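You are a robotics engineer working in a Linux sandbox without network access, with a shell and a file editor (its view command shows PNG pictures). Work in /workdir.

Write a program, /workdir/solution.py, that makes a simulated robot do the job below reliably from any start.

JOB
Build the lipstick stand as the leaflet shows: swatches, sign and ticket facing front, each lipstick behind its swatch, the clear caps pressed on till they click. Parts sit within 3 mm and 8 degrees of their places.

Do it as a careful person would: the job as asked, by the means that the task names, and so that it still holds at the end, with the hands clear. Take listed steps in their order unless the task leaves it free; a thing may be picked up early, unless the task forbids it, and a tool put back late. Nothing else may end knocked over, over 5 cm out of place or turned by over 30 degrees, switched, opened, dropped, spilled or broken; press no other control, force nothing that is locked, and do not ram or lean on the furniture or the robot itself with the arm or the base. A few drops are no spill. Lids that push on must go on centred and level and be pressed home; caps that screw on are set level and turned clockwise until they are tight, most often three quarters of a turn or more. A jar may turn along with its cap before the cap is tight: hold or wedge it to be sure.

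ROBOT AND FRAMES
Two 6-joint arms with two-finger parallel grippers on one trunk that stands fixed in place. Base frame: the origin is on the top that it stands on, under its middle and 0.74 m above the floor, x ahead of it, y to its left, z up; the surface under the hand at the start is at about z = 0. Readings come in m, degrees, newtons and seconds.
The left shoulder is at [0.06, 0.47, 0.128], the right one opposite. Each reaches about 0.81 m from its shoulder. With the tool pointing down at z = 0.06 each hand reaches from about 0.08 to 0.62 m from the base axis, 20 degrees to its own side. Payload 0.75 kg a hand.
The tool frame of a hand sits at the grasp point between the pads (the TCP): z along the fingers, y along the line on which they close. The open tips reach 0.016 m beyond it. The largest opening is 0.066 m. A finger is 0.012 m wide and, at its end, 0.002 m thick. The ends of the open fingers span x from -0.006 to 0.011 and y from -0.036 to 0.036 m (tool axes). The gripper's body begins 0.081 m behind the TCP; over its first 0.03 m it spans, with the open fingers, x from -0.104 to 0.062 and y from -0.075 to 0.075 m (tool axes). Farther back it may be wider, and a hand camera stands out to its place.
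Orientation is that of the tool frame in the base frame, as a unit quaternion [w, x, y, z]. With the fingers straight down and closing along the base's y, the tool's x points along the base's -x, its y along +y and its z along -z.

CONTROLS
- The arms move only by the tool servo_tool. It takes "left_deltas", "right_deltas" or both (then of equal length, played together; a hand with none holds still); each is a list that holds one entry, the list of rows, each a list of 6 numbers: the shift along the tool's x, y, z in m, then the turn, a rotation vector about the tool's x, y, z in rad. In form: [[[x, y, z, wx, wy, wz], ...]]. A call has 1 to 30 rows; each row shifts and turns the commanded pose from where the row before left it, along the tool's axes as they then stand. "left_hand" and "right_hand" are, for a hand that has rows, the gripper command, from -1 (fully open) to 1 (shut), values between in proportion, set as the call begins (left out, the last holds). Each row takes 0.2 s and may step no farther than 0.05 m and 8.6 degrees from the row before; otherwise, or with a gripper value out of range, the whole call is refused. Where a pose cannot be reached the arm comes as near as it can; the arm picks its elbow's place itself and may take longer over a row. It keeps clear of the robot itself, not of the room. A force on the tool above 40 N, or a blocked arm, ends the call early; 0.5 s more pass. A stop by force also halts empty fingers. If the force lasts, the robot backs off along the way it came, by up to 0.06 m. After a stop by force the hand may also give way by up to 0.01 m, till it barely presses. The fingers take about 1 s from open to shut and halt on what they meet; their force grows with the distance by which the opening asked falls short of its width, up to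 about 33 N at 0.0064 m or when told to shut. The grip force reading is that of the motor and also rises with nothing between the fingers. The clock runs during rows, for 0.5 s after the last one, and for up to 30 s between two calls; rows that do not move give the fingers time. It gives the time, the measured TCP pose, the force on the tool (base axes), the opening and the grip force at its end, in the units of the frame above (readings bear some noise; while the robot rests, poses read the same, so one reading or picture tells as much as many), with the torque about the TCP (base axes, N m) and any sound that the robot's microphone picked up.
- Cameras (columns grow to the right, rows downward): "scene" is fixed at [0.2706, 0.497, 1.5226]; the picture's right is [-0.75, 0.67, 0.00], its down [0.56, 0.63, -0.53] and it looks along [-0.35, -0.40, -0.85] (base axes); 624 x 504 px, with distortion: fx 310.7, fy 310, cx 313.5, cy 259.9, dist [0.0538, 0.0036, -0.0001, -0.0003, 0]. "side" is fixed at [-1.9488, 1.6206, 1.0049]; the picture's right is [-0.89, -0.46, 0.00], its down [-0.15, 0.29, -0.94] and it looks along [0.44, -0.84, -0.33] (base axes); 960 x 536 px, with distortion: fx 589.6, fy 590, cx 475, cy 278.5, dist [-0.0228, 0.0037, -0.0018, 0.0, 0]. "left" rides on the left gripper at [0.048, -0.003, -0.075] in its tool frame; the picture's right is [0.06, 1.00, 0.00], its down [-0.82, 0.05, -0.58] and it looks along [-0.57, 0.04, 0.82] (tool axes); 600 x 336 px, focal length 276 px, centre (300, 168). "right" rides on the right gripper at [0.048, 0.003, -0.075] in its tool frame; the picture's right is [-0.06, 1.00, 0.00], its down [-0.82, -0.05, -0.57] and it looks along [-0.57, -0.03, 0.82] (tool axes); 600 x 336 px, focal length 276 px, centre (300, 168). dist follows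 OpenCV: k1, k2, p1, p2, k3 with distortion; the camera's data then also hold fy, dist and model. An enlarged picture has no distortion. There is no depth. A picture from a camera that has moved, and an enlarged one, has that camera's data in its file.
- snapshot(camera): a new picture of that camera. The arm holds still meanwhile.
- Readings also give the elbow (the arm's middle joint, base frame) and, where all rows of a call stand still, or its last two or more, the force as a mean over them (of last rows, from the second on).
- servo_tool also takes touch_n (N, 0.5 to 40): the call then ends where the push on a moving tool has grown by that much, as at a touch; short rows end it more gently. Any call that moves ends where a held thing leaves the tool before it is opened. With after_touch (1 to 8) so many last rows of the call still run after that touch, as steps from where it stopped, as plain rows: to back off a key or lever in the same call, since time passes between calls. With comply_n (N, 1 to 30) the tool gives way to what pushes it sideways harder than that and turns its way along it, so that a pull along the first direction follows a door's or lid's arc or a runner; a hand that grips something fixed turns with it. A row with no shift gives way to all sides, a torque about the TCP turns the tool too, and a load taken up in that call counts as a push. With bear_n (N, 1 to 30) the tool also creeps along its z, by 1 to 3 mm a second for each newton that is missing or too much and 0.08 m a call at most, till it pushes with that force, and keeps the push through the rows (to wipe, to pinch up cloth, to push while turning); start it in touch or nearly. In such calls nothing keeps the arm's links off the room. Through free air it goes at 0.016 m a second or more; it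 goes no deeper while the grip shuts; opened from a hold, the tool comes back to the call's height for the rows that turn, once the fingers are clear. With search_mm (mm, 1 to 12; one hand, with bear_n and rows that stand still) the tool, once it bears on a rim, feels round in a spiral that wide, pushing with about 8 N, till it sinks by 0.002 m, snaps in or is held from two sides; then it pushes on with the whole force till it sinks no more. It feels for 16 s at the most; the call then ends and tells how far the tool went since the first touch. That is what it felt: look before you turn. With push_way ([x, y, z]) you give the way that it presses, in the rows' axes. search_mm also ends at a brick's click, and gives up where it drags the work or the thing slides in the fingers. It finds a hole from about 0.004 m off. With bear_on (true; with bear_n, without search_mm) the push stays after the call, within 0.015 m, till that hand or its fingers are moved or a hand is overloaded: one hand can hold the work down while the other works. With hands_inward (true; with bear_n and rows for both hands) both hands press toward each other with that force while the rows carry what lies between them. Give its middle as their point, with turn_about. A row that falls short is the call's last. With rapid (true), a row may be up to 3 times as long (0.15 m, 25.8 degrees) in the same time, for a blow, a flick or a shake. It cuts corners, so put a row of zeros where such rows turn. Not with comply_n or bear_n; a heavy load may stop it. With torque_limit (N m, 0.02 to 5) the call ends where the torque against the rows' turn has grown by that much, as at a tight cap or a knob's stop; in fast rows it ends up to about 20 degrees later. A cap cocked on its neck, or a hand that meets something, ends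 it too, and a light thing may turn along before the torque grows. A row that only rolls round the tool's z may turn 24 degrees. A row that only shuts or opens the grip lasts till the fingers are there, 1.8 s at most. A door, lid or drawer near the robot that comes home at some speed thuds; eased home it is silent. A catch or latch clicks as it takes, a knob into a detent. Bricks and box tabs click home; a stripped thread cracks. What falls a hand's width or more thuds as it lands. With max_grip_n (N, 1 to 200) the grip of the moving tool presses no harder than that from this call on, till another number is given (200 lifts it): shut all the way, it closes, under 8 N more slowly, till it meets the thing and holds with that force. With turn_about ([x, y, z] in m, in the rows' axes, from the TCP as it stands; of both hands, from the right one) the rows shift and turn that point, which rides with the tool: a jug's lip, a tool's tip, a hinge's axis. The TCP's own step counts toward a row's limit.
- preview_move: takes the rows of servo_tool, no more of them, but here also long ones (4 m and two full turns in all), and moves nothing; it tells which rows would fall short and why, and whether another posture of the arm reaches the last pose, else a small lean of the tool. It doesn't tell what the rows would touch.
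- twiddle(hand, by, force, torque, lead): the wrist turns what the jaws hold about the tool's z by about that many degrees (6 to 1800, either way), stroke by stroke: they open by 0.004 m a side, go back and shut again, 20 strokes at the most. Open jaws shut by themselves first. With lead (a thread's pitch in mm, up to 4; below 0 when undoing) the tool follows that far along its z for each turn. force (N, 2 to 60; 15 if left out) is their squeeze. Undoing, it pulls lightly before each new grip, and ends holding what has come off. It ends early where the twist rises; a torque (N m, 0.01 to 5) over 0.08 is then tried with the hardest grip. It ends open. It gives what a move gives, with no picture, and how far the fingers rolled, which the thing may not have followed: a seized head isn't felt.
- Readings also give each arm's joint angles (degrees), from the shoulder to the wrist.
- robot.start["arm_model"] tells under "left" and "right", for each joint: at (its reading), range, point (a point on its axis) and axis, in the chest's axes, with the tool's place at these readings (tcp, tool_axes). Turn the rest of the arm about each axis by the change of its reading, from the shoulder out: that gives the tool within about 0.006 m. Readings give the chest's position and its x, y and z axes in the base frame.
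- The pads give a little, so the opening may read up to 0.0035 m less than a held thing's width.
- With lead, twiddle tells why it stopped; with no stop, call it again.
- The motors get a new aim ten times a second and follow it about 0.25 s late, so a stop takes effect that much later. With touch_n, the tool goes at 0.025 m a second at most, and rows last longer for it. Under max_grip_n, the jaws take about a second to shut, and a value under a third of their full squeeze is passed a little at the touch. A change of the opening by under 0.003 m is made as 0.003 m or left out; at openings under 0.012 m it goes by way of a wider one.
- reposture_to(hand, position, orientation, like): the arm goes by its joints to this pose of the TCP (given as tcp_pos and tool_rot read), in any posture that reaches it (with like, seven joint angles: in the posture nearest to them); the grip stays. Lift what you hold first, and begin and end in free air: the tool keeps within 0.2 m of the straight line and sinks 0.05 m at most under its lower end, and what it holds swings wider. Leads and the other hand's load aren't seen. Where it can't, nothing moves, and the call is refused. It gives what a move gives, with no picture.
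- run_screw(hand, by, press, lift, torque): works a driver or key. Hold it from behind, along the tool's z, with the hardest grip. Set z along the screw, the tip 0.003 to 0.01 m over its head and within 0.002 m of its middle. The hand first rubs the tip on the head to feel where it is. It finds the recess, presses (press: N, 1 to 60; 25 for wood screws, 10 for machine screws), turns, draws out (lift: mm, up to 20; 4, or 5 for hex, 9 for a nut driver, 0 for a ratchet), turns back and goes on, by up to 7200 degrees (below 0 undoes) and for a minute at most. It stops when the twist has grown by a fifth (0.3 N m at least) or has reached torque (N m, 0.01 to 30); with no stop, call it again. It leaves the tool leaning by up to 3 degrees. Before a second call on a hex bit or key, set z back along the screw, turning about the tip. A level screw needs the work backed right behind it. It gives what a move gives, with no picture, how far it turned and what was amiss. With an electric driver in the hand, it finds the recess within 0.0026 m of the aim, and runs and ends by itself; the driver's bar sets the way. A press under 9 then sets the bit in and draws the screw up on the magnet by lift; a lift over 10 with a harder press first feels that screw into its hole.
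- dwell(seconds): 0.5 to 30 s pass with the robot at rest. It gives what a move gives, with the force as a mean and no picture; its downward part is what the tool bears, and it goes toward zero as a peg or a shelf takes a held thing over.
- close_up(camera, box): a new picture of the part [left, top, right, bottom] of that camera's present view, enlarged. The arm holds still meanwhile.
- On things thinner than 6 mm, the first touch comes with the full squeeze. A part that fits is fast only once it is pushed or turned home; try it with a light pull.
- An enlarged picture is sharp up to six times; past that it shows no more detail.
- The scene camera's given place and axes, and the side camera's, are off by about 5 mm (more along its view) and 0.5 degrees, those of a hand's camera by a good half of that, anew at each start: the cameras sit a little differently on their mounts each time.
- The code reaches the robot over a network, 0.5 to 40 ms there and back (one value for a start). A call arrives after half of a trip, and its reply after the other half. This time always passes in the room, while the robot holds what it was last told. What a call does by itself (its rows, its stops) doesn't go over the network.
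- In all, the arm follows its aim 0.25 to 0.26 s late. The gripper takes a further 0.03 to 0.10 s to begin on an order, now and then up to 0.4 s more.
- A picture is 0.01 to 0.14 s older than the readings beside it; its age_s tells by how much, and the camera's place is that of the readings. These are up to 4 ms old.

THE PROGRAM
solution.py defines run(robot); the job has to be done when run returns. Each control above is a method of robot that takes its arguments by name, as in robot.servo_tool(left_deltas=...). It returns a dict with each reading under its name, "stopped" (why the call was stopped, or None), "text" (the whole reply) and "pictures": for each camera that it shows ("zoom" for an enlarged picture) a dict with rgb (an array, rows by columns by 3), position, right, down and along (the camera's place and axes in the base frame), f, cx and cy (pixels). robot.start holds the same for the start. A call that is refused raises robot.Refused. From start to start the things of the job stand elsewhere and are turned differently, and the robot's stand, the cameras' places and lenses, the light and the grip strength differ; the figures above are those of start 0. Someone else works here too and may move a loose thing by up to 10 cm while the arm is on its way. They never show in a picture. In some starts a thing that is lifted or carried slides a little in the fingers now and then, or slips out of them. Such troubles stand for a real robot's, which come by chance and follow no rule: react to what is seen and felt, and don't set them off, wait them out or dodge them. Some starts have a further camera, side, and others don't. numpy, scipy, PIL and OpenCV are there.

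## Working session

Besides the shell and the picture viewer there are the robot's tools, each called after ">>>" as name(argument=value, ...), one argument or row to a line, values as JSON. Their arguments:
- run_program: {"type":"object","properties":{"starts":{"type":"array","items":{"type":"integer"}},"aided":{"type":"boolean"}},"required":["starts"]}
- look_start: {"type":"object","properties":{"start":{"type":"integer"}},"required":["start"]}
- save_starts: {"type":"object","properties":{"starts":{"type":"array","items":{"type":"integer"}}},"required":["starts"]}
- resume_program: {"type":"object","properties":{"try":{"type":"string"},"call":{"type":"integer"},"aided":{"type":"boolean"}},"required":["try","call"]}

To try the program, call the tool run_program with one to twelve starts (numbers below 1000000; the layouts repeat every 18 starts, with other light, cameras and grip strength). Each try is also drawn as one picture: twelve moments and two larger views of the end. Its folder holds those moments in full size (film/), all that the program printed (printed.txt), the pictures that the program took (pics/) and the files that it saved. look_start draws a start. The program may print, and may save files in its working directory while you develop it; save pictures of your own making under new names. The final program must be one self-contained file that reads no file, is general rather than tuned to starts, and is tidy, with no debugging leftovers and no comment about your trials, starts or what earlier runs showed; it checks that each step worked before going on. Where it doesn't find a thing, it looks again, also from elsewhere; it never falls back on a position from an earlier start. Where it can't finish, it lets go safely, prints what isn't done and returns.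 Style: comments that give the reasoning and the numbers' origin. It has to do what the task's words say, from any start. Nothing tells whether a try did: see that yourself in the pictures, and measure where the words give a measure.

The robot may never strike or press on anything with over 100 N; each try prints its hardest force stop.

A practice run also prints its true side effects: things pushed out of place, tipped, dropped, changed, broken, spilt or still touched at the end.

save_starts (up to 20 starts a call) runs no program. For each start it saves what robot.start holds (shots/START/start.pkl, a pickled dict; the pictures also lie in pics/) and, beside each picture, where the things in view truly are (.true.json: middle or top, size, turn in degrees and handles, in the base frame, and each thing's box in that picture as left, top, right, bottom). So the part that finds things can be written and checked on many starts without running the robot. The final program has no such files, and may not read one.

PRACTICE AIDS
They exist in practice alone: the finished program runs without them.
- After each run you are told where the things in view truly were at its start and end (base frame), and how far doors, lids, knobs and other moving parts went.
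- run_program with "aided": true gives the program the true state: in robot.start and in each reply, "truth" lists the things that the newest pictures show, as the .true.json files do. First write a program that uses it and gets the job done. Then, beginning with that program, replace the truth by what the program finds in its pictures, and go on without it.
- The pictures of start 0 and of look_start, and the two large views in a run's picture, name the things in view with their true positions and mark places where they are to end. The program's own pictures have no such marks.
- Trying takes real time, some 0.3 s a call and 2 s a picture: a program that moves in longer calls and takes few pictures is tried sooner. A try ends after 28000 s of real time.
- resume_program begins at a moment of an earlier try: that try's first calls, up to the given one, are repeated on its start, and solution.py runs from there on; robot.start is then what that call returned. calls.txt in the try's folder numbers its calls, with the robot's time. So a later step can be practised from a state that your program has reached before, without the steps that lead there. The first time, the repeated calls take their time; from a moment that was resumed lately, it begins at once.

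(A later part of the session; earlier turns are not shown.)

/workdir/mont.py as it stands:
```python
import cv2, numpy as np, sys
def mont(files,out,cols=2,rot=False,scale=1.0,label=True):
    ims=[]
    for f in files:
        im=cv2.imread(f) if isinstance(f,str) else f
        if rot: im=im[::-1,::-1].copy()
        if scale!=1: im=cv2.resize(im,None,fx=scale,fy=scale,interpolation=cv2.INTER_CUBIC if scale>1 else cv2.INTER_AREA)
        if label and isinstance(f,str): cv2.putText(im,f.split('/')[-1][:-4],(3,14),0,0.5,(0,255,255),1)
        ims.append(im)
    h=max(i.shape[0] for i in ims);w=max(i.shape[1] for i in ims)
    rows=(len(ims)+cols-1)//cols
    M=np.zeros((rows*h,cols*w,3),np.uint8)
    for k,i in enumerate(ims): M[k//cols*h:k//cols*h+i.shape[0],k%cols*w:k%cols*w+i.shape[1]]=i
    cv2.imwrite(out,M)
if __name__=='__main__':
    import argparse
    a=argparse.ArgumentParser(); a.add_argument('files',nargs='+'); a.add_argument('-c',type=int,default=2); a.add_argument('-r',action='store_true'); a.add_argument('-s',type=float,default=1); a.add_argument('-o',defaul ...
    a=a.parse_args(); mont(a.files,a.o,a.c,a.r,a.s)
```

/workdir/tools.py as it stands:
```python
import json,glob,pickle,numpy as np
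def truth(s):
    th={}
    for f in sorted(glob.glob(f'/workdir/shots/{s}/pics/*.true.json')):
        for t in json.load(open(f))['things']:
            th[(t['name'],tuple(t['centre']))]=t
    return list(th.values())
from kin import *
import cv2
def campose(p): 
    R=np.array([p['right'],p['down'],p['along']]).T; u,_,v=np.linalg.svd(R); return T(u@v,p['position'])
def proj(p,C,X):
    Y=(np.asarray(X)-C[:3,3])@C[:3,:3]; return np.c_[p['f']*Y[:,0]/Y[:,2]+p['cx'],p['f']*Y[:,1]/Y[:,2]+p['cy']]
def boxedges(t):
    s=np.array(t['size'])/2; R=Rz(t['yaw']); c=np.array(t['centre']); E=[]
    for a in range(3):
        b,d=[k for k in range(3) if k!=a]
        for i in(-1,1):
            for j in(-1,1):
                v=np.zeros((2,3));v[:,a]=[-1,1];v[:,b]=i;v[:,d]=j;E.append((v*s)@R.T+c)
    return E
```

```bash
cd /workdir && cat src/a_base.py src/b_shapes.py
```

```text
"""Builds the lipstick stand of the leaflet, step by step.

The arms are soft and their readings are degrees off, while the parts fit with under a millimetre
of play. So the program keeps one Kalman filter over the errors of both arms and the poses of all
parts, and feeds it by fitting the parts' edges to the pictures of the two hand cameras. Every
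grip, and every insertion, is aimed from a picture taken just before it and checked after it.

Units are metres, radians inside formulas and degrees for joints and the named angles. Sizes of
the parts and of the gripper were measured on enlarged pictures of them.
"""
import itertools

import cv2
import numpy as np
from scipy.spatial.transform import Rotation

# ----------------------------------------------------------------------------------------------
# Poses and the arm's kinematics
# ----------------------------------------------------------------------------------------------
MM = 0.001
HANDS = ("left", "right")
norm = np.linalg.norm
inv = np.linalg.inv


def turn(axis, degrees):
    """Rotation matrix about x, y or z (0, 1, 2); for an array of angles, a stack of them."""
    a = np.radians(degrees)
    R = np.zeros(np.shape(a) + (3, 3))
    i, j = (axis + 1) % 3, (axis + 2) % 3
    R[..., axis, axis] = 1
    R[..., i, i] = R[..., j, j] = np.cos(a)
    R[..., j, i] = np.sin(a)
    R[..., i, j] = -np.sin(a)
    return R


def pose(p=(0, 0, 0), R=np.eye(3)):
    M = np.eye(4)
    M[:3, :3], M[:3, 3] = R, p
    return M


def nudge(step):
    """The pose of a step given as shift and rotation vector."""
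    return pose(step[:3], Rotation.from_rotvec(step[3:]).as_matrix())


def step_of(M):
    return np.r_[M[:3, 3], Rotation.from_matrix(M[:3, :3]).as_rotvec()]


def place(M, points):
    return np.asarray(points) @ M[:3, :3].T + M[:3, 3]


def raised(M, height):
    return pose((0, 0, height)) @ M


def unit(v):
    v = np.asarray(v, float)
    return v / np.maximum(norm(v, axis=-1, keepdims=True), 1e-12)


def heading(M):
    return np.degrees(np.arctan2(M[1, 0], M[0, 0]))


def lean(M):
    """Degrees between a pose's z axis and the vertical."""
    return np.degrees(np.arccos(np.clip(M[2, 2], -1, 1)))


def twists(M):
    """The motions (velocity at the base origin, spin) of six small steps along a pose's axes."""
    R = M[:3, :3]
    return np.block([[R, np.cross(M[:3, 3], R.T).T], [np.zeros((3, 3)), R]])


DOWN = np.diag([-1.0, 1.0, -1.0])
OTHER = {"left": "right", "right": "left"}

# Link lengths as arm_model gives them. Joints here are waist, shoulder, elbow, forearm roll,
# wrist bend and wrist roll, counted alike for both arms.
SHOULDER = {"left": np.array([0.06, 0.47, 0.128]), "right": np.array([0.06, -0.47, 0.128])}
UPPER_ARM, ELBOW_OFFSET, FOREARM, HAND = 0.3, 0.06, 0.3, 0.1997
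JOINT_AXES = (2, 1, 1, 2, 1, 2)


def links(hand, q):
    """Rotations and points of the six joints, and the TCP; q may be a stack of postures."""
    q = np.asarray(q, float)
    Rs = list(itertools.accumulate((turn(a, q[..., i]) for i, a in enumerate(JOINT_AXES)), np.matmul))
    shoulder = np.broadcast_to(SHOULDER[hand], q.shape[:-1] + (3,))
    elbow = shoulder + Rs[1] @ [ELBOW_OFFSET, 0, UPPER_ARM]
    wrist = elbow + Rs[2][..., 2] * FOREARM
    return Rs, [shoulder, shoulder, elbow, wrist, wrist, wrist], wrist + Rs[5][..., 2] * HAND


def forward(hand, q):
    Rs, _, tcp = links(hand, q)
    M = np.zeros(tcp.shape[:-1] + (4, 4))
    M[..., :3, :3], M[..., :3, 3], M[..., 3, 3] = Rs[5], tcp, 1
    return M


def inverse(hand, M):
    """Joint angles, elbow up, for a tool pose or a stack of them. Out of reach the arm is straight."""
    w = M[..., :3, 3] - M[..., :3, 2] * HAND - SHOULDER[hand]
    upper, offset = np.hypot(UPPER_ARM, ELBOW_OFFSET), np.arctan2(ELBOW_OFFSET, UPPER_ARM)
    bend = np.arccos(np.clip(((w * w).sum(-1) - upper ** 2 - FOREARM ** 2) / (2 * upper * FOREARM), -1, 1))
    rise = (np.arctan2(np.hypot(w[..., 0], w[..., 1]), w[..., 2]) - offset
            - np.arctan2(FOREARM * np.sin(bend), upper + FOREARM * np.cos(bend)))
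    arm = np.degrees([np.arctan2(w[..., 1], w[..., 0]), rise, bend + offset])
    W = np.swapaxes(turn(2, arm[0]) @ turn(1, arm[1] + arm[2]), -1, -2) @ M[..., :3, :3]
    wrist = np.degrees([np.arctan2(W[..., 1, 2], W[..., 0, 2]), np.arccos(np.clip(W[..., 2, 2], -1, 1)),
                        np.arctan2(W[..., 2, 1], -W[..., 2, 0])])
    return np.stack([*arm, *wrist], -1)


def joint_twists(hand, q):
    """The tool's motion for one degree of each joint, in the form of twists()."""
    Rs, points, _ = links(hand, q)
    axes = np.array([R[:, a] for R, a in zip(Rs, JOINT_AXES)])
    return np.radians(np.hstack([np.cross(points, axes), axes]).T)


# ----------------------------------------------------------------------------------------------
# Shapes: solids for clearance and hiding, edges for fitting
# ----------------------------------------------------------------------------------------------
ANY, DARK, HOLE, CREASE = range(4)  # how an edge shows: any change, a dark outline, a dark opening, a fold
UP = np.array([0.0, 0.0, 1.0])


class Shape:
    """A rigid part in its own frame. Sizes are passed in millimetres and kept in metres.

    An edge sample is a row: point, tangent, the normals of its two faces, kind, number of its edge.
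    """

    def __init__(self):
        self.boxes, self.cylinders, self.walls = [], [], []
        self.edges = np.zeros((0, 14))
        self.edge_count = 0

    def add_edge(self, points, tangent, face1, face2, kind):
        self.edges = np.vstack([self.edges, self.rows(points * MM, tangent, face1, face2, kind, self.edge_count)])
        self.edge_count += 1

    @staticmethod
    def rows(points, tangent, face1, face2, kind, number):
        vectors = [np.broadcast_to(unit(v), points.shape) for v in (tangent, face1, face2)]
        return np.hstack([points, *vectors, np.tile([kind, number], (len(points), 1))])

    def line(self, a, b, face1, face2, kind=ANY, trim=1.5):
        a, b = np.array(a, float), np.array(b, float)
        length = norm(b - a)
        trim = min(trim, 0.35 * length)
        along = np.linspace(trim, length - trim, int(np.clip(length / 2.5, 2, 40)))
        self.add_edge(a + along[:, None] * unit(b - a), b - a, face1, face2, kind)

    def ring(self, centre, radius, face=UP, kind=ANY):
        """A circle round a vertical axis: a rim of a cylinder, or (HOLE) of an opening."""
        a = np.linspace(0, 2 * np.pi, 32, endpoint=False)
        out = np.c_[np.cos(a), np.sin(a), 0 * a]
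        for k in range(4):
            o = out[8 * k:8 * k + 8]
            self.add_edge(centre + radius * o, np.cross(UP, o), face, -o if kind == HOLE else o, kind)

    def slot(self, x, y, z, width, length):
        corners = np.array([(-1, -1, 0), (1, -1, 0), (1, 1, 0), (-1, 1, 0)]) * [width / 2, length / 2, 0] + [x, y, z]
        for a, b in zip(corners, np.roll(corners, -1, 0)):
            self.line(a, b, UP, np.cross(UP, b - a), HOLE)

    def prism(self, outline, axis, low, high, kind=ANY, trim=1.5):
        """The edges of an anticlockwise outline that is drawn out along an axis."""
        along = np.eye(3)[axis]
        corners = np.array(outline, float) @ np.eye(3)[[(axis + 1) % 3, (axis + 2) % 3]]
        sides = np.roll(corners, -1, 0) - corners
        normals = np.cross(sides, along)
        for k, corner in enumerate(corners):
            for level, face in ((low, -along), (high, along)):
                start = corner + level * along
                self.line(start, start + sides[k], face, normals[k], kind, trim)
            if trim < 2 and sides[k] @ normals[k - 1] < 0:  # a wide trim marks rounded corners
                self.line(corner + low * along, corner + high * along, normals[k - 1], normals[k], kind)

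    def box(self, xs, ys, zs):
        self.boxes.append(np.array([xs, ys, zs], float).T * MM)
        return self

    def block(self, width, depth, height, kind=ANY, trim=1.5):
        x, y = width / 2, depth / 2
        self.prism([(-x, -y), (x, -y), (x, y), (-x, y)], 2, 0, height, kind, trim)
        return self.box((-x, x), (-y, y), (0, height))

    def cylinder(self, radius, low, high, solid=True):
        self.walls.append((radius * MM, low * MM, high * MM))
        if solid:
            self.cylinders.append(self.walls[-1])

    def seen_from(self, eye):
        """The edge samples that face a point in the part's frame, with the cylinders' flanks."""
        e = self.edges
        sight = unit(eye - e[:, :3])
        front1, front2 = (sight * e[:, 6:9]).sum(1), (sight * e[:, 9:12]).sum(1)
        e = e.copy()
        e[(np.minimum(front1, front2) > 0.03) & (e[:, 12] != HOLE), 12] = CREASE
        found = [e[np.where(e[:, 12] == HOLE, front1, np.maximum(front1, front2)) > 0.03]]
        for k, ((radius, low, high), side) in enumerate(itertools.product(self.walls, (-1, 1))):
            reach = np.hypot(eye[0], eye[1])
            if reach > 1.3 * radius:
                a = np.arctan2(eye[1], eye[0]) + side * np.arccos(radius / reach)
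                out = np.array([np.cos(a), np.sin(a), 0])
                points = radius * out + np.linspace(low + MM, high - MM, 14)[:, None] * UP
                found.append(self.rows(points, UP, out, out, ANY, self.edge_count + k))
        return np.vstack(found)

    def distance(self, points):
        """Signed distance of points from the solids."""
        gaps = []
        for low, high in self.boxes:
            gaps.append(np.maximum(low - points, points - high))
        for radius, low, high in self.cylinders:
            z = points[..., 2]
            gaps.append(np.stack([norm(points[..., :2], axis=-1) - radius, low - z, z - high], -1))
        return np.min([norm(np.maximum(g, 0), axis=-1) + np.minimum(g.max(-1), 0) for g in gaps], 0)

    def hides(self, eye, points, grow):
        """Which points lie behind the solids, grown by that much, as seen from the eye."""
        ray = points - eye + 1e-12
        hidden = np.zeros(len(points), bool)
        for low, high in self.boxes:
            t0, t1 = (low - grow - eye) / ray, (high + grow - eye) / ray
            hidden |= np.maximum(np.minimum(t0, t1).max(1), 0) < np.minimum(np.maximum(t0, t1).min(1), 1)
        for radius, low, high in self.cylinders:
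            a, b = (ray[:, :2] ** 2).sum(1), ray[:, :2] @ eye[:2]
            half = np.sqrt(np.maximum(b * b - a * (eye[:2] @ eye[:2] - (radius + grow) ** 2), 0))
            t0, t1 = (low - grow - eye[2]) / ray[:, 2], (high + grow - eye[2]) / ray[:, 2]
            enter = np.maximum((-b - half) / a, np.minimum(t0, t1))
            leave = np.minimum((-b + half) / a, np.maximum(t0, t1))
            hidden |= np.maximum(enter, 0) < np.minimum(leave, 1)
        return hidden

    def bounds(self):
        spans = self.boxes + [np.array([(-r, -r, low), (r, r, high)]) for r, low, high in self.cylinders]
        return np.min(spans, (0, 1)), np.max(spans, (0, 1))

    def corners(self):
        return np.array(list(itertools.product(*zip(*self.bounds()))))


# Each part's frame has x to the right, y to the back and z up as the stand is seen from the
# front, with the origin under its middle.
PLINTH_TOP = 22
PANEL_X, PANEL_Y = 85, 24


def plinth_shape():
    s = Shape().block(220, 170, PLINTH_TOP, DARK, trim=6)
    for side in (-1, 1):
        s.slot(side * PANEL_X, PANEL_Y, PLINTH_TOP, 7.2, 81.2)
    return s


def bar_shape():
    s = Shape().block(200, 38, 16, trim=4)
    for x in (-45, 0, 45):
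        s.ring((x, 0, 16), 12.3, kind=HOLE)
    return s


PLINTH, BAR = plinth_shape(), bar_shape()

# The edges of the two fingers that a hand camera sees against the room: the tip of the inner face,
# that face's far edge and the near outer edge. y counts from the inner face outward.
FINGER_EDGES = (((8.3, 1.6, 15.6), (15.1, 9.8, -12.4), (1, 0, 1)),
                ((8.3, 0, 15.6), (-1.7, 0, 16.1), (0, -1, 0)),
                ((-1.7, 0, 16.1), (-17.7, 4.0, -33.9), (0, -1, 0)))
# Convex pieces of a finger (blade, knuckle, root), as sections (z, x from, x to, y from, y to).
FINGER_PIECES = (((16.2, -2, 8.5, 0, 1.8), (-35, -18.5, 21, 4, 16.5)),
                 ((-27, 12, 22, 3, 15), (-36, 12, 27.5, 3, 18), (-46, 8, 27, 3, 18)),
                 ((-35, -18.5, 21, 4, 16.5), (-60, -22, 22, 4, 19)))


def finger_shape(width):
    s = Shape()
    for side in (-1, 1):
        mirror, half = np.array([1, side, 1]), np.array([0, width / MM / 2, 0])
        for a, b, out in FINGER_EDGES:
            a, b, out = (a + half) * mirror, (b + half) * mirror, out * mirror
            for start, end in ((a, (a + b) / 2), ((a + b) / 2, b)):
                s.line(start, end, out, out, DARK, trim=1)
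    return s


def finger_pieces(width):
    """The corner points of each convex piece of both fingers, in the tool frame."""
    return [np.array([(x * MM, side * (y * MM + width / 2), z * MM)
                      for z, x0, x1, y0, y1 in piece for x in (x0, x1) for y in (y0, y1)])
            for side in (-1, 1) for piece in FINGER_PIECES]
```

```bash
cd /workdir && cat src/c_filter.py dev.py
```

```text
# ----------------------------------------------------------------------------------------------
# The filter: what is known of the arms' errors and the parts' poses
# ----------------------------------------------------------------------------------------------
def spread(shift_mm, turn_degrees):
    """Standard deviations of a pose, as six numbers."""
    return np.r_[np.ones(3) * shift_mm * MM, np.radians(np.ones(3) * turn_degrees)]


class Filter:
    """One covariance over blocks of unknowns; each block keeps its own estimate and takes steps."""

    def __init__(self):
        self.P = np.zeros((0, 0))
        self.blocks = []

    def add(self, block, sigma):
        n, k = len(self.P), len(sigma)
        block.index = slice(n, n + k)
        self.P = np.pad(self.P, (0, k))
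        self.blocks.append(block)
        self.forget(block.index, sigma)

    def forget(self, index, sigma):
        self.P[index, :] = self.P[:, index] = 0
        self.loosen(index, sigma)

    def loosen(self, index, sigma):
        self.P[index, index] += np.diag(np.square(sigma))

    def columns(self, index, values):
        W = np.zeros((6, len(self.P)))
        W[:, index] = values
        return W

    def step(self, dx):
        for block in self.blocks:
            block.step(dx[block.index])

    def whiten(self, W):
        """For a motion W dx: L and K with motion = L z and dx = K z, z being standard normal."""
        values, vectors = np.linalg.eigh(W @ self.P @ W.T)
        root = np.sqrt(np.maximum(values, 1e-14))
        return vectors * root, self.P @ W.T @ vectors / root

    def narrow(self, K, information):
        self.P -= K @ (np.eye(6) - inv(np.eye(6) + information)) @ K.T
        self.P = (self.P + self.P.T) / 2


class Frame:
    """A pose that rides on a parent: a part on the table, on the stand or in a hand, or a camera."""

    def __init__(self, filter_, local, sigma, parent=None):
        self.filter, self.local, self.parent = filter_, local, parent
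        filter_.add(self, sigma)

    def step(self, dx):
        self.local = self.local @ nudge(dx)

    def pose(self):
        return self.local if self.parent is None else self.parent.pose() @ self.local

    def motion(self):
        """How the frame moves with each unknown of the filter."""
        W = self.filter.columns(self.index, twists(self.pose()))
        return W if self.parent is None else W + self.parent.motion()

    def put(self, local, sigma, parent=None):
        """Starts the estimate afresh."""
        self.local, self.parent = local, parent
        self.filter.forget(self.index, sigma)

    def hand_to(self, parent):
        """Lets the frame ride on another parent, keeping what is known of its place."""
        world, W = self.pose(), self.motion()
        if parent is not None:
            W = W - parent.motion()
        F = np.eye(len(self.filter.P))
        F[self.index] = np.linalg.solve(twists(world), W)
        self.filter.P = F @ self.filter.P @ F.T
        self.local, self.parent = (world if parent is None else inv(parent.pose()) @ world), parent


class Part(Frame):
    def __init__(self, filter_, name, shape, local, sigma, parent=None):
        super().__init__(filter_, local, sigma, parent)
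        self.name, self.shape = name, shape


class Tool:
    """The true pose of a hand: its reading, plus errors of the joints that the motors don't see."""
    ZERO = np.array([1.5, 1.5, 1.5, 2.0, 2.0, 5.0])
    SLOP = np.array([0.15, 0.15, 0.15, 0.2, 0.2, 0.2])

    def __init__(self, filter_, hand, read, width):
        self.filter, self.hand, self.read, self.width = filter_, hand, read, width
        self.errors = np.zeros(12)
        filter_.add(self, np.r_[self.ZERO, self.SLOP])
        self.slop = slice(self.index.stop - 6, self.index.stop)

    def step(self, dx):
        self.errors += dx

    def basis(self, q):
        return np.hstack([np.eye(6), np.eye(6)])

    def true_joints(self, read):
        q = inverse(self.hand, read)
        return q + self.basis(q) @ self.errors

    def pose(self):
        return forward(self.hand, self.true_joints(self.read))

    def motion(self):
        q = self.true_joints(self.read)
        return self.filter.columns(self.index, joint_twists(self.hand, q) @ self.basis(q))

    def update(self, read):
        travel = np.abs(inverse(self.hand, read) - inverse(self.hand, self.read))
        keep = np.exp(-travel / 6)
        P = self.filter.P
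        P[self.slop] *= keep[:, None]
        P[:, self.slop] *= keep
        self.filter.loosen(self.slop, self.SLOP * np.sqrt(1 - keep ** 2))
        self.errors[-6:] *= keep
        self.read = read


# ----------------------------------------------------------------------------------------------
# Fitting edges to a picture
# ----------------------------------------------------------------------------------------------
def camera_pose(data):
    axes = np.array([data["right"], data["down"], data["along"]]).T
    return pose(data["position"], Rotation.from_matrix(axes).as_matrix())


class Picture:
    """A picture of a hand camera, with what hides things in it."""

    def __init__(self, data, camera, others):
        self.rgb = data["rgb"].astype(np.float32)
        self.f, self.centre = data["f"], np.array([data["cx"], data["cy"]])
        self.size = np.array(self.rgb.shape[1::-1])
        self.camera, self.others = camera, others
        self.mask_fingers()

    def mask_fingers(self):
        self.fingers = np.zeros(self.rgb.shape[:2], np.uint8)
        for piece in finger_pieces(self.camera.parent.width):
            hull = cv2.convexHull(self.project(piece, self.camera.local).astype(np.int32))
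            cv2.fillConvexPoly(self.fingers, hull, 1)
        self.fingers = cv2.dilate(self.fingers, np.ones((7, 7), np.uint8))

    def project(self, points, camera=None):
        C = self.camera.pose() if camera is None else camera
        Y = (points - C[:3, 3]) @ C[:3, :3]
        return self.f * Y[..., :2] / np.maximum(Y[..., 2:], 0.01) + self.centre

    def rays(self, pixels):
        ahead = np.c_[(np.asarray(pixels, float) - self.centre) / self.f, np.ones(len(pixels))]
        return ahead @ self.camera.pose()[:3, :3].T

    def on_level(self, pixels, z):
        """Where the pixels' rays meet a level plane."""
        eye, rays = self.camera.pose()[:3, 3], self.rays(pixels)
        return eye + rays * ((z - eye[2]) / np.minimum(rays[:, 2], -1e-3))[:, None]

    def lookup(self, image, pixels, outside=0):
        p = (pixels - 0.5).astype(np.float32)
        return cv2.remap(image, p[..., 0], p[..., 1], cv2.INTER_LINEAR, borderValue=(outside,) * 3)

    def in_view(self, points, part=None):
        """Which points are inside the picture, clear of the fingers and not behind anything."""
        eye = self.camera.pose()[:3, 3]
        clear = self.lookup(self.fingers, self.project(points)[None], 1)[0] == 0
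        for other in self.others:
            back = inv(other.pose())
            clear &= ~other.shape.hides(place(back, eye), place(back, points), -0.3 * MM if other is part else other.blur)
        return clear

    def edge_strength(self, pixels, normals, kinds, reach):
        """Across each edge sample: offsets, the contrast there, and how much it counts as that edge."""
        offsets = np.arange(-reach - 1, reach + 1.1, 0.5)
        line = pixels[:, None] + offsets[:, None] * normals[:, None]
        along = (normals[:, ::-1] * [1, -1])[:, None]
        colour = np.mean([self.lookup(self.rgb, line + k * along) for k in (-2, -1, 0, 1, 2)], 0)
        change = colour[:, 4:] - colour[:, :-4]
        grey = change.mean(-1)
        contrast = np.sqrt(grey ** 2 + 2 * ((change - grey[..., None]) ** 2).mean(-1))
        contrast = np.where((kinds == DARK)[:, None], grey, np.where((kinds == HOLE)[:, None], -grey, contrast))
        # Noise and shading grow with the brightness, so contrast counts relative to it.
        relative = np.maximum(contrast, 0) / (0.05 * np.minimum(colour[:, 4:], colour[:, :-4]).mean(-1) + 2)
        peak = np.zeros_like(contrast, bool)
        peak[:, 1:-1] = (contrast[:, 1:-1] >= contrast[:, :-2]) & (contrast[:, 1:-1] > contrast[:, 2:])
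        inside = ((line > 3) & (line < self.size - 3)).all(-1)[:, 2:-2]
        return offsets[2:-2], contrast, peak * inside * relative ** 2 / (relative ** 2 + 2), line[:, 2:-2]


class EdgeFit:
    """Fits one frame's edges to one picture, within what the filter holds possible."""

    def __init__(self, picture, frame, shape, own_fingers=False):
        self.picture, self.frame, self.filter, self.own_fingers = picture, frame, frame.filter, own_fingers
        M = frame.pose()
        samples = shape.edges if own_fingers else shape.seen_from(place(inv(M), picture.camera.pose()[:3, 3]))
        self.total = len(samples)
        self.samples = samples if own_fingers else samples[picture.in_view(place(M, samples[:, :3]), frame)]
        self.L, self.K = self.filter.whiten(frame.motion() - picture.camera.motion())
        self.z = np.zeros(6)
        self.support, self.count = 0.0, len(self.samples)

    def linearise(self):
        """Pixels and outward normals of the samples, and their shift in pixels per unit of z."""
        picture, s, M = self.picture, self.samples, self.frame.pose()
        C = picture.camera.pose()
        X = place(M, s[:, :3])
        pixels = picture.project(X, C)
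        tangent = unit(picture.project(X + 1e-4 * s[:, 3:6] @ M[:3, :3].T, C) - pixels)
        normals = tangent[:, ::-1] * [1, -1]
        Y = (X - C[:3, 3]) @ C[:3, :3]
        self.scale = picture.f / Y[:, 2]
        grad = (self.scale[:, None] * np.c_[normals, -(normals * Y[:, :2]).sum(1) / Y[:, 2]]) @ C[:3, :3].T
        out = np.where(s[:, 12:13] == HOLE, s[:, 9:12], s[:, 6:9] + s[:, 9:12]) @ M[:3, :3].T
        sign = np.where((grad * out).sum(1) < 0, -1.0, 1.0)[:, None]
        return pixels, normals * sign, np.hstack([grad, np.cross(X, grad)]) * sign @ self.L

    def profiles(self, reach):
        pixels, normals, J = self.linearise()
        offsets, contrast, merit, line = self.picture.edge_strength(pixels, normals, self.samples[:, 12], reach)
        if not self.own_fingers:
            merit = merit * (self.picture.lookup(self.picture.fingers, line) == 0)
        return J, offsets, contrast, merit.astype(np.float32)

    def move_to(self, z):
        self.filter.step(self.K @ (z - self.z))
        self.z = z

    def search(self, widest):
        """Finds the pose at which most outline samples meet an edge, by ever closer random draws."""
        doubt = norm(self.linearise()[2], axis=1).max() * widest
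        reach = int(np.clip(3 * doubt, 3, 45))
        J, offsets, _, merit = self.profiles(reach)
        keep = np.flatnonzero(self.samples[:, 12] != CREASE)
        keep = keep[::len(keep) // 150 + 1]
        J, merit, rng = J[keep], merit[keep], np.random.default_rng(0)
        draws, blur = self.z + widest * rng.standard_normal((1500, 6)), max(0.45 * min(doubt, 10), 0.7)
        while True:
            bell = np.exp(-0.5 * (np.arange(-int(6 * blur), int(6 * blur) + 1) / (2 * blur)) ** 2)
            padded = np.pad(merit, ((0, 0), (len(bell) // 2,) * 2))
            near = np.max([b * padded[:, k:k + len(offsets)] for k, b in enumerate(bell)], 0)
            near[:, [0, -1]] = 0
            at = np.clip(np.rint(2 * ((draws - self.z) @ J.T + reach)).astype(int), 0, len(offsets) - 1)
            score = near[np.arange(len(J)), at].mean(1) - 0.002 * (draws ** 2).sum(1) / widest ** 2
            best = draws[np.argsort(-score)[:40]]
            if blur <= 0.7:
                return self.move_to(best[0])
            blur = max(0.75 * blur, 0.7)
            jitter = np.linalg.cholesky(inv(2 * np.eye(6) / widest ** 2 + J.T @ J / len(J) / blur ** 2 * 3))
            draws = np.vstack([best, np.repeat(best, 25, 0) + rng.standard_normal((1000, 6)) @ jitter.T])

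    def refine(self, reach):
        """Least squares on the nearest edges; returns the information that they give on z."""
        J, offsets, contrast, merit = self.profiles(reach + 1)
        k = np.clip((merit * np.exp(-0.5 * (offsets / reach * 1.5) ** 2)).argmax(1), 1, len(offsets) - 2)
        i = np.arange(len(k))
        a, b, c = contrast[i, k - 1], contrast[i, k], contrast[i, k + 1]
        found = offsets[k] + 0.25 * np.clip((a - c) / np.minimum(a - 2 * b + c, -1e-6), -2, 2)
        merit, crease = merit[i, k], self.samples[:, 12] == CREASE
        # The samples of one edge share an error (bevels, blur) of about 0.15 mm and 0.2 px.
        numbers = self.samples[:, 13].astype(int)
        shared = (0.2 + 0.15 * MM * self.scale) * np.where(crease, 2, 1)
        variance = 0.3 ** 2 + np.bincount(numbers)[numbers] * shared ** 2
        width, z = shared + 0.15 * reach, self.z
        for _ in range(8):
            miss = found - J @ (z - self.z)
            weight = merit * (merit > 0.15) / variance / (1 + (miss / (1.5 * width)) ** 2) ** 2
            information = J.T @ (J * weight[:, None])
            z = z + np.linalg.solve(information + np.eye(6), J.T @ (weight * miss) - z)
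        self.move_to(z)
        self.miss, self.merit = miss, merit
        self.agrees = (np.abs(miss) < 2 * width) & (merit > 0.2)
        self.support = self.agrees[~crease].mean() if (~crease).any() else 0.0
        return information

    def run(self, least=0.5, widest=1.0):
        """True, with the filter updated, if that share of the outline lies on edges."""
        if (self.samples[:, 12] != CREASE).sum() < 12:
            return False
        self.search(widest)
        for reach in (4, 2, 2):
            information = self.refine(reach)
        if self.support < least or norm(self.z) > 6 * widest:
            self.move_to(np.zeros(6))
            return False
        self.filter.narrow(self.K, information)
        return True


import sys,pickle,glob,json,time
exec(''.join(open(f).read() for f in sorted(glob.glob('/workdir/src/[abc]_*.py'))))
from tools import truth,q2R
from mont import mont
np.set_printoptions(suppress=True,linewidth=200,precision=2)
Part.blur=MM
def readpose(r,h): return pose(r[h+'_tcp_pos'],q2R(r[h+'_tool_rot']))
def draw(pic,fits,gam=1):
    im=(255*(pic.rgb/255)**gam).astype('u1')[:,:,::-1].copy()
    c,_=cv2.findContours(pic.fingers,cv2.RETR_LIST,cv2.CHAIN_APPROX_NONE);cv2.drawContours(im,c,-1,(255,128,0),1)
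    for f in fits:
        if not len(f.samples): continue
        u=pic.project(place(f.frame.pose(),f.samples[:,:3]))
        ag=getattr(f,'agrees',np.zeros(len(u),bool))
        for p,a,k in zip(u,ag,f.samples[:,12]): cv2.circle(im,(int(p[0]),int(p[1])),0 if k==CREASE else 1,(0,255,0) if a else (0,0,255),-1)
    return im
def truepart(F,t,shape,sig,dz=0):
    return Part(F,t['name'],shape,pose([*t['centre'][:2],t['foot_top_z'][0]+dz],turn(2,t['yaw'])),sig)
```

```bash
cd /workdir && cat an6.py an4.py tools.py mont.py explore.py kin.py t2.py
```

```text
from dev import *
import scipy.linalg as sl
G=dict(pl_bot=2,pl_w=220,pl_d=170,sl_x=85,sl_y=24,sl_w=7.2,sl_l=81.2,tk_y=-68,tk_w=4,tk_l=71,cup_x=75,cup_y=-60,cup_r=19.5,
 bar_l=200,bar_w=38,bar_h=16,hole_x=42,hole_y=0,hole_r=12,bs_x=85,bs_w=9,bs_l=19,
 s1=16,p1=30.5,s2=56,p2=70.5,nb=90,top=110,f=-55,a0=-42,a1=-26,e=-13,b0=0,b1=16,po=29,n0=39,n1=43,bk=55,th=3,
 l_r=10.5,l_h=30,l_r2=8.3,l_h2=48,l_r3=6.2,c_r=10.5,c_ri=8.5,c_h=43,c_hi=41,u_r=18,u_ri=15,u_h=42,sg_l=200,sg_h=85,sg_t=3,t_l=70,t_h=40,t_t=3,
 r_x0=-100,r_x1=100,r_y0=-60,r_y1=125,r_h=16,
 Ax=8.3,Az=15.6,Bx=-1.7,Bz=16.1,At=1.6,Nx=15.1,Ny=9.8,Fx=-17.7,Fy=4.,Ay=0)
FIXED={'Az','Ax','sg_t'}
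def shapes(g):
    g=type('g',(),g);S={}
    s=S['plinth']=Shape();x,y=g.pl_w/2,g.pl_d/2;s.prism([(-x,-y),(x,-y),(x,y),(-x,y)],2,g.pl_bot,22,DARK,6);s.box((-110,110),(-85,85),(2,22))
    for k in(-1,1): s.slot(k*g.sl_x,g.sl_y,22,g.sl_w,g.sl_l);s.ring((k*g.cup_x,g.cup_y,22),g.cup_r,kind=HOLE)
    s.slot(0,g.tk_y,22,g.tk_l,g.tk_w)
    s=S['bar']=Shape().block(g.bar_l,g.bar_w,g.bar_h,trim=4);s.boxes=[];s.box((-99.5,99.5),(-18.5,18.5),(0,15.5))
    for k in(-1,0,1): s.ring((k*g.hole_x,g.hole_y,g.bar_h),g.hole_r,kind=HOLE)
    for k in(-1,1): s.slot(k*g.bs_x,0,g.bar_h,g.bs_w,g.bs_l)
    s=S['panel']=Shape();s.prism([(g.f,0),(g.bk,0),(g.bk,g.top),(g.n1,g.top),(g.n1,g.nb),(g.n0,g.nb),(g.n0,g.top),(g.po,g.top),(g.po,g.s2),(g.b1,g.s2),(g.b1,g.p2),(g.b0,g.p2),(g.b0,g.s2),(g.e,g.s2),(g.e,g.s1),(g.a1,g.s1),(g.a1,g.p1),(g.a0,g.p1),(g.a0,g.s1),(g.f,g.s1)],0,-g.th,g.th)
    for ys,zs in(((-54.5,54.5),(0.5,15.5)),((-41.5,-26.5),(15,30)),((-12.5,54.5),(15,55.5)),((.5,15.5),(55,70)),((29.5,54.5),(55,109))): s.box((-2.7,2.7),ys,zs)
    s=S['lipstick']=Shape();s.cylinder(g.l_r,0,g.l_h);s.cylinder(g.l_r2,g.l_h,g.l_h2);s.cylinder(g.l_r3,g.l_h2,58);s.ring((0,0,0),g.l_r,-UP);s.ring((0,0,g.l_h),g.l_r);s.ring((0,0,g.l_h2),g.l_r2)
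    s=S['cap']=Shape();s.cylinder(g.c_r,0,g.c_h,False);s.cylinder(g.c_ri,0,g.c_hi,False);s.ring((0,0,0),g.c_r,-UP);s.ring((0,0,g.c_h),g.c_r);s.ring((0,0,g.c_hi),g.c_ri);s.ring((0,0,0),g.c_ri);s.box((0,.1),(0,.1),(0,.1))
    s=S['cup']=Shape();s.cylinder(g.u_r,0,g.u_h);s.ring((0,0,0),g.u_r,-UP);s.ring((0,0,g.u_h),g.u_r);s.ring((0,0,g.u_h),g.u_ri,kind=HOLE)
    S['sign']=Shape().block(g.sg_l,g.sg_t,g.sg_h,trim=6);S['ticket']=Shape().block(g.t_l,g.t_t,g.t_h)
    s=S['rack']=Shape();s.prism([(g.r_x0,g.r_y0),(g.r_x1,g.r_y0),(g.r_x1,g.r_y1),(g.r_x0,g.r_y1)],2,0,g.r_h,ANY,5);s.box((g.r_x0+1,g.r_x1-1),(g.r_y0+1,g.r_y1-1),(0,15.5))
    return S
def fingers(g,w):
    global FINGER_EDGES
    import dev
    g=type('g',(),g)
    dev.FINGER_EDGES=(((g.Ax,g.At,g.Az),(g.Nx,g.Ny,-12.4),(1,0,1)),((g.Ax,g.Ay,g.Az),(g.Bx,g.Ay,g.Bz),(0,-1,0)),((g.Bx,g.Ay,g.Bz),(g.Fx,g.Fy,-33.9),(0,-1,0)))
    return finger_shape(w)
for k in G: G[k]+=.0137*(1+hash(len(k))%3)*(k not in FIXED)*np.random.default_rng(sum(map(ord,k))).uniform(.5,1.5)
res=pickle.load(open('tmp/an4.pkl','rb'));S=shapes(G);keys=[k for k in G if k not in FIXED]
F=Filter();views=[];allparts={};stops=[];prior=[]
def reg(fr,sig): prior.append((fr,fr.local.copy(),sig));return fr
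for s in res:
    st=pickle.load(open(f'shots/{s}/start.pkl','rb'));parts=[]
    TT=truth(s)
    if s==0: TT+=[dict(name='price ticket',centre=[.286,.34,0],foot_top_z=[.008],yaw=-90),dict(name='lipstick cap',centre=[.207,-.125,0],foot_top_z=[0],yaw=-90),dict(name='rack',centre=[.291,.28,0],foot_top_z=[0],yaw=-90)]
    for t in TT:
        kind=t['name'].split()[-1]
        if kind not in S: continue
        sig=spread([.4,.4,.05],[.02,.02,.4]) if kind not in('panel','sign','ticket') else spread([.4,.4,.4],[2 if kind=='sign' else .5,1 if kind=='panel' else .1,.4])
        if kind=='rack': sig=sig*.01
        p=truepart(F,t,S[kind],sig,.014 if kind=='panel' else 0);p.kind=kind;parts.append(reg(p,sig))
    mount={h:inv(readpose(st,h))@camera_pose(st['pictures'][h]) for h in HANDS}
    mts={h:reg(Frame(F,mount[h],spread(3,.3)),spread(3,.3)) for h in HANDS}
    last=None
    for o in res[s]:
        h=o['h']
        if last is None or last.h!=h or norm(last.q-o['q'])>.5:
            last=reg(Frame(F,o['cam'],spread(1.5,.4)),spread(6,2));last.h=h;last.q=o['q'];last.s=s;last.o=o;last.mt=mts[h];stops.append(last)
        views.append((o,last,parts,mts[h]))
    allparts[s]=parts
class Cam:
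    def __init__(c,stop,mt,w,fing): c.stop=stop;c.local=mt.local;c.parent=type('t',(),dict(width=w));c.mt=mt;c.fing=fing
    def pose(c): return c.mt.pose() if c.fing else c.stop.pose()
    def motion(c): return c.mt.motion() if c.fing else c.stop.motion()
world=Frame(F,np.eye(4),spread(1e-6,1e-6));reg(world,spread(1e-3,1e-3))
n=len(F.P);m=len(keys);G0=dict(G)
for it,reach in enumerate((6,5,4,3,3,2,2,2)):
    S=shapes(G);dS=[shapes({**G,k:G[k]+1e-4}) for k in keys[:-8]]
    for s in allparts:
        for p in allparts[s]: p.shape=S[p.kind]
    H=np.zeros((n+m,n+m));b=np.zeros(n+m);ims=[];stat={}
    for o,stop,parts,mt in views:
        e=o['e'];w=e['r'][o['h']+'_width'];fing=e['name']=='fing'
        if w<.01: continue
        fits=[]
        for fing in ((True,) if fing else (True,False) if e['pic']['f']<300 else (False,)):
          pic=Picture(e['pic'],Cam(stop,mt,w,fing),[] if fing else parts)
          for p in ([world] if fing else parts):
            sh=fingers(G,w) if fing else p.shape;M=p.pose();eye=place(inv(M),pic.camera.pose()[:3,3])
            f=EdgeFit.__new__(EdgeFit);f.picture=pic;f.frame=p;f.own_fingers=fing;f.L=np.eye(6)
            sm=sh.edges if fing else sh.seen_from(eye);vis=np.ones(len(sm),bool) if fing else pic.in_view(place(M,sm[:,:3]),p)
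            if vis.sum()<10: continue
            f.samples=sm[vis];J,off,con,mer=f.profiles(int(reach*max(1,pic.f/500)**.5)+1)
            rr=reach*max(1,pic.f/500)**.5
            k=np.clip((mer*np.exp(-.5*(off/rr*1.5)**2)).argmax(1),1,len(off)-2);i=np.arange(len(k));a_,b_,c_=con[i,k-1],con[i,k],con[i,k+1]
            d=off[k]+.25*np.clip((a_-c_)/np.minimum(a_-2*b_+c_,-1e-6),-2,2);mer=mer[i,k];num=f.samples[:,13].astype(int);cre=f.samples[:,12]==CREASE
            sh_=(.15+.08*MM*f.scale)*np.where(cre,2,1);wd=sh_+.25*reach*(reach>2)+.15
            wt=mer*(mer>.15)/(.09+np.bincount(num)[num]*sh_**2)/(1+(d/(1.5*wd))**2)**2*(.1 if fing and e['name']!='fing' else 1)
            f.agrees=(abs(d)<2*wd)&(mer>.2);fits.append(f) if not fing else 0
            A=np.zeros((len(d),m))
            for j,key in enumerate(keys):
                if fing!=(j>=m-8): continue
                s2=fingers({**G,key:G[key]+1e-4},w).edges if fing else dS[j][p.kind]
                if not fing:
                    if s2.walls==sh.walls and s2.edges.shape==sh.edges.shape and (s2.edges==sh.edges).all(): continue
                    s2=s2.seen_from(eye)
                if s2.shape==sm.shape: A[:,j]=(J[:,:3]*((s2[vis,:3]-sm[vis,:3])@M[:3,:3].T)).sum(1)/1e-4
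            W=p.motion()-pic.camera.motion();c=np.flatnonzero(abs(W).sum(0));A=np.c_[J@W[:,c],A];c=np.r_[c,n+np.arange(m)]
            H[np.ix_(c,c)]+=A.T@(A*wt[:,None]);b[c]+=A.T@(wt*d)
            if not fing: stat.setdefault(p.kind,[]).append((f.agrees[~cre].mean(),np.median(abs(d/f.scale*1000)[f.agrees]) if f.agrees.any() else 0))
        ims.append(draw(pic,fits,.7))
    for fr,M0,sig in prior: H[fr.index,fr.index]+=np.diag(1/sig**2);b[fr.index]-=step_of(inv(M0)@fr.local)/sig**2
    for j,k in enumerate(keys):
        sg=.15 if k in('pl_w','pl_d','bar_l','sg_l','sg_h','t_h','top') else 30 if k.startswith('r_') else 2
        H[n+j,n+j]+=1/sg**2;b[n+j]-=(G[k]-G0[k])/sg**2
    C=inv(H);x=C@b;F.step(x[:n])
    for j,k in enumerate(keys): G[k]+=x[n+j]
print({k:np.mean(v,0).round(2).tolist() for k,v in stat.items()})
print(' '.join(f'{k}={G[k]:.2f}({np.sqrt(C[n+j,n+j]):.2f})' for j,k in enumerate(keys)))
for fr,M0,sig in prior:
    if not hasattr(fr,'q') and (not hasattr(fr,'kind') or fr.kind in('panel','sign','ticket')): print(getattr(fr,'name','mount'),step_of(inv(M0)@fr.local)*([1000]*3+[57.3]*3))
pickle.dump([dict(s=t.s,h=t.h,q=t.q,e=t.o['e'],cam=t.local,mount=t.mt.local,C=C[t.index,t.index]) for t in stops],open('tmp/an6.pkl','wb'))
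pickle.dump(ims,open('tmp/ims.pkl','wb'))
mont([ims[i] for i in (62,70,74,87,108,117)],'tmp/m.png',2,True)
from dev import *
Tool.SLOP=np.array([.5]*6)
res={}
for s,runs in ((0,('005_start0','006_start0')),(1,('005_start1',))):
    st=pickle.load(open(f'shots/{s}/start.pkl','rb'));F=Filter()
    tools={h:Tool(F,h,readpose(st,h),.066) for h in HANDS}
    mount={h:inv(readpose(st,h))@camera_pose(st['pictures'][h]) for h in HANDS}
    cams={h:Frame(F,mount[h],spread(2.5,.3),tools[h]) for h in HANDS}
    parts=[truepart(F,t,PLINTH if 'plinth' in t['name'] else BAR,spread([.4,.4,.05],[.02,.02,.4])) for t in truth(s) if 'plinth' in t['name'] or ' bar' in t['name']]
    ims=[];out=[]
    for run in runs:
      for e in pickle.load(open(f'runs/{run}/log.pkl','rb')):
        if e['kind']!='pic' or e['name'] in('grip',): continue
        h=e['h'];rd=camera_pose(e['pic'])@inv(mount[h])
        if norm(rd[:3,3]-tools[h].read[:3,3])>.003: F.forget(tools[h].slop,Tool.SLOP);tools[h].errors[-6:]=0
        tools[h].read=rd;tools[h].width=e['r'][h+'_width']
        pic=Picture(e['pic'],cams[h],parts);fits=[]
        if len(out)<3 or out[-3]['h']!=h or e['name']=='fing':
            f=EdgeFit(pic,tools[h],finger_shape(tools[h].width),True);ok=tools[h].width>.01 and f.run(.4);pic.mask_fingers();fits.append(f)
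        if e['name']!='fing':
          for p in parts:
            f=EdgeFit(pic,p,p.shape);f.ok=f.run(.5);fits.append(f)
        ims.append(draw(pic,fits,.7))
        W=tools[h].motion()
        out.append(dict(h=h,e=e,q=inverse(h,rd),err=tools[h].errors[:6]+tools[h].errors[6:],cam=cams[h].pose(),sup=[round(f.support,2) for f in fits],P=F.P[tools[h].slop,tools[h].slop].copy()))
    for h in HANDS: print(s,h,tools[h].errors[:6],step_of(inv(mount[h])@cams[h].local)*([1000]*3+[57.3]*3))
    print([o['sup'] for o in out[:46:3]])
    res[s]=out
    if s==0: mont([ims[i] for i in (0,5,26,47,56,74,94,104)],'tmp/m.png',2,True)
pickle.dump(res,open('tmp/an4.pkl','wb'))
import json,glob,pickle,numpy as np
def truth(s):
    th={}
    for f in sorted(glob.glob(f'/workdir/shots/{s}/pics/*.true.json')):
        for t in json.load(open(f))['things']:
            th[(t['name'],tuple(t['centre']))]=t
    return list(th.values())
from kin import *
import cv2
def campose(p): 
    R=np.array([p['right'],p['down'],p['along']]).T; u,_,v=np.linalg.svd(R); return T(u@v,p['position'])
def proj(p,C,X):
    Y=(np.asarray(X)-C[:3,3])@C[:3,:3]; return np.c_[p['f']*Y[:,0]/Y[:,2]+p['cx'],p['f']*Y[:,1]/Y[:,2]+p['cy']]
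def boxedges(t):
    s=np.array(t['size'])/2; R=Rz(t['yaw']); c=np.array(t['centre']); E=[]
    for a in range(3):
        b,d=[k for k in range(3) if k!=a]
        for i in(-1,1):
            for j in(-1,1):
                v=np.zeros((2,3));v[:,a]=[-1,1];v[:,b]=i;v[:,d]=j;E.append((v*s)@R.T+c)
    return E
import cv2, numpy as np, sys
def mont(files,out,cols=2,rot=False,scale=1.0,label=True):
    ims=[]
    for f in files:
        im=cv2.imread(f) if isinstance(f,str) else f
        if rot: im=im[::-1,::-1].copy()
        if scale!=1: im=cv2.resize(im,None,fx=scale,fy=scale,interpolation=cv2.INTER_CUBIC if scale>1 else cv2.INTER_AREA)
        if label and isinstance(f,str): cv2.putText(im,f.split('/')[-1][:-4],(3,14),0,0.5,(0,255,255),1)
        ims.append(im)
    h=max(i.shape[0] for i in ims);w=max(i.shape[1] for i in ims)
    rows=(len(ims)+cols-1)//cols
    M=np.zeros((rows*h,cols*w,3),np.uint8)
    for k,i in enumerate(ims): M[k//cols*h:k//cols*h+i.shape[0],k%cols*w:k%cols*w+i.shape[1]]=i
    cv2.imwrite(out,M)
if __name__=='__main__':
    import argparse
    a=argparse.ArgumentParser(); a.add_argument('files',nargs='+'); a.add_argument('-c',type=int,default=2); a.add_argument('-r',action='store_true'); a.add_argument('-s',type=float,default=1); a.add_argument('-o',default='tmp/m.png')
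    a=a.parse_args(); mont(a.files,a.o,a.c,a.r,a.s)
import pickle
class Rig:
    def __init__(s,robot):
        s.robot=robot; s.r=robot.start; s.cmd={h:s.meas(h) for h in SH}; s.log=[]
    def meas(s,h): return T(q2R(s.r[h+'_tool_rot']),s.r[h+'_tcp_pos'])
    def rec(s,kind,**k):
        s.log.append(dict(kind=kind,r={a:b for a,b in s.r.items() if a not in('pictures','arm_model')},cmd={h:s.cmd[h].copy() for h in SH},**k))
    def goto(s,h,M,still=0,step=.03,**kw):
        M0=s.cmd[h]; rv=R2rv(M0[:3,:3].T@M[:3,:3]); dp=M[:3,3]-M0[:3,3]
        n=int(max(1,np.ceil(np.linalg.norm(dp)/step),np.ceil(np.degrees(np.linalg.norm(rv))/7)))
        rows=[];Rc=M0[:3,:3]
        for i in range(n):
            rows.append([float(x) for x in list(Rc.T@dp/n)+list(rv/n)]); Rc=Rc@rv2R(rv/n)
        rows+=[[0.]*6]*still
        s.r=s.robot.servo_tool(**{h+'_deltas':[rows]},**kw); s.cmd[h]=M.copy()
        if s.r['stopped']: print('STOP',s.r['stopped']); s.cmd[h]=s.meas(h)
        s.rec('move',h=h)
    def snap(s,h,box=None,name=''):
        r=s.robot.snapshot(camera=h) if box is None else s.robot.close_up(camera=h,box=box)
        p=dict(list(r['pictures'].values())[0]); s.rec('pic',h=h,pic=p,name=name); return p
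    def dump(s): pickle.dump(s.log,open('log.pkl','wb'))
def aim(h,tgt,dist,yaw,pitch,roll=0,up=12):
    R=Rz(yaw)@Ry(pitch)@Rx(roll)@DOWN
    a=np.radians(35-up); d=R@[-np.sin(a),0,np.cos(a)]
    return T(R,np.array(tgt)-d*dist-R@[.048,0,-.075])
def okq(h,M):
    q=ik(h,M)
    return np.linalg.norm(fk(h,q)[:3,3]-M[:3,3])<1e-4 and q[2]>28 and q[4]<120 and abs(q[5])<165 and q[1]>-12 and abs(q[3])<80
import numpy as np
from scipy.spatial.transform import Rotation as Rot
def rv2R(v): return Rot.from_rotvec(v).as_matrix()
def R2rv(R): return Rot.from_matrix(R).as_rotvec()
def q2R(q): return Rot.from_quat([q[1],q[2],q[3],q[0]]).as_matrix()
def Rx(d): return rv2R([np.radians(d),0,0])
def Ry(d): return rv2R([0,np.radians(d),0])
def Rz(d): return rv2R([0,0,np.radians(d)])
DOWN=np.diag([-1.,1,-1])
def T(R=np.eye(3),p=(0,0,0)):
    M=np.eye(4);M[:3,:3]=R;M[:3,3]=p;return M
inv=np.linalg.inv
SH={'left':np.array([.06,.47,.1279]),'right':np.array([.06,-.47,.1279])}
# canonical joints (deg): waist about +z, shoulder, elbow, roll, wrist pitch, wrist roll
def fk(h,q):
    R=Rz(q[0])@Ry(q[1]); e=SH[h]+R@[.06,0,.3]
    R=R@Ry(q[2]); w=e+R@[0,0,.3]
    R=R@Rz(q[3])@Ry(q[4])@Rz(q[5])
    return T(R,w+R@[0,0,.1997])
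def ik(h,M):
    w=M[:3,3]-M[:3,2]*.1997-SH[h]
    a=np.degrees(np.arctan2(w[1],w[0])); r=np.hypot(w[0],w[1]); d=np.hypot(r,w[2]); L=np.hypot(.06,.3)
    c=(d*d-L*L-.09)/(2*L*.3)
    b=np.arccos(np.clip(c,-1,1)); off=np.arctan2(.06,.3)
    s=np.arctan2(r,w[2])-np.arctan2(.3*np.sin(b),L+.3*np.cos(b))-off
    q1,q2=np.degrees(s),np.degrees(b+off)
    W=(Rz(a)@Ry(q1+q2)).T@M[:3,:3]
    e=Rot.from_matrix(W).as_euler('ZYZ',degrees=True)
    return np.array([a,q1,q2,*e])
def canon(h,j):
    j=np.array(j)[[0,1,3,4,5,6]]
    return j*([-1,1,1,-1,1,-1] if h=='left' else 1)
def camto(h,c,tgt,up=12,roll=0):
    c,tgt=np.array(c,float),np.array(tgt,float); d=tgt-c; dist=np.linalg.norm(d)
    yaw=np.degrees(np.arctan2(d[1],d[0])); fromv=np.degrees(np.arccos(-d[2]/dist))
    return aim(h,tgt,dist,yaw,-(fromv-(35-up)),roll,up)
def run(robot):
    g=Rig(robot)
    def go(h,M,**k):
        g.goto(h,M,still=4,**k)
    def hi(h,name,boxes=([0,0,300,168],[300,0,600,168],[150,84,450,252])):
        g.snap(h,None,name)
        for b in boxes: g.snap(h,b,name)
    # fingers
    go('left',T(Rz(20)@DOWN,[.42,.42,.25]));go('left',T(Rz(-30)@Ry(-75)@DOWN,[.45,.42,.30]),left_hand=-1)
    go('right',T(Rz(0)@Ry(-75)@DOWN,[.42,-.40,.36]),right_hand=-1)
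    for v in (-1,-.5,0,.5,1):
        for h in SH:
            g.goto(h,g.cmd[h],still=5,**{h+'_hand':v}); print(h,v,g.r[h+'_width'],g.r[h+'_grip_force']); hi(h,'fing',([150,70,450,238],))
    # one gripper seen by the other
    go('right',T(Ry(-25)@DOWN,[.37,-.31,.30]),right_hand=-1)
    go('left',T(Rz(-30)@DOWN,[.33,.2,.26]),left_hand=-1)
    go('right',camto('right',[.30,-.25,.36],[.30,.05,.30]))
    for yaw in (0,-45,-90,-135,-180):
        go('left',T(Rz(yaw)@DOWN,[.30,.05,.22])); g.snap('right',None,'grip'); g.snap('right',[190,0,410,280],'grip')
    go('left',T(Rz(-90)@DOWN,[.30,.2,.25]))
    go('right',T(DOWN,[.33,-.33,.28]))
    # rack
    for c,t in (([.29,.42,.20],[.29,.26,.06]),([.20,.38,.24],[.29,.25,.06]),([.38,.40,.25],[.30,.25,.06]),([.16,.26,.27],[.32,.26,.05]),([.17,.32,.22],[.38,.29,.05])):
        go('left',camto('left',c,t,up=6)); hi('left','rack',([150,0,450,168],[150,120,450,288]))
    for c,t in (([.12,.12,.26],[.25,.03,.02]),([.20,.15,.24],[.27,.06,.02])):
        go('left',camto('left',c,t,up=10)); hi('left','plinth')
    for c,t in (([.10,.26,.2],[.174,.249,.02]),):
        go('left',T(DOWN,[.22,.28,.2])); go('left',T(DOWN,[.19,.25,.12]));hi('left','cup',([225,0,375,84],))
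    go('left',T(DOWN,[.3,.35,.28]))
    for c,t in (([.20,-.12,.24],[.25,-.02,.02]),([.26,-.16,.22],[.28,-.05,.02])):
        go('right',camto('right',c,t,up=10)); hi('right','plinth')
    for c,t in (([.22,-.22,.22],[.29,-.25,.02]),([.30,-.34,.21],[.29,-.25,.02]),([.33,-.22,.20],[.40,-.225,.02]),([.33,-.33,.18],[.22,-.26,.03]),([.32,-.20,.17],[.207,-.125,.03])):
        M=camto('right',c,t,up=12); go('right',M); hi('right','bar',([150,10,450,178],[250,80,350,136]))
    g.dump()
```

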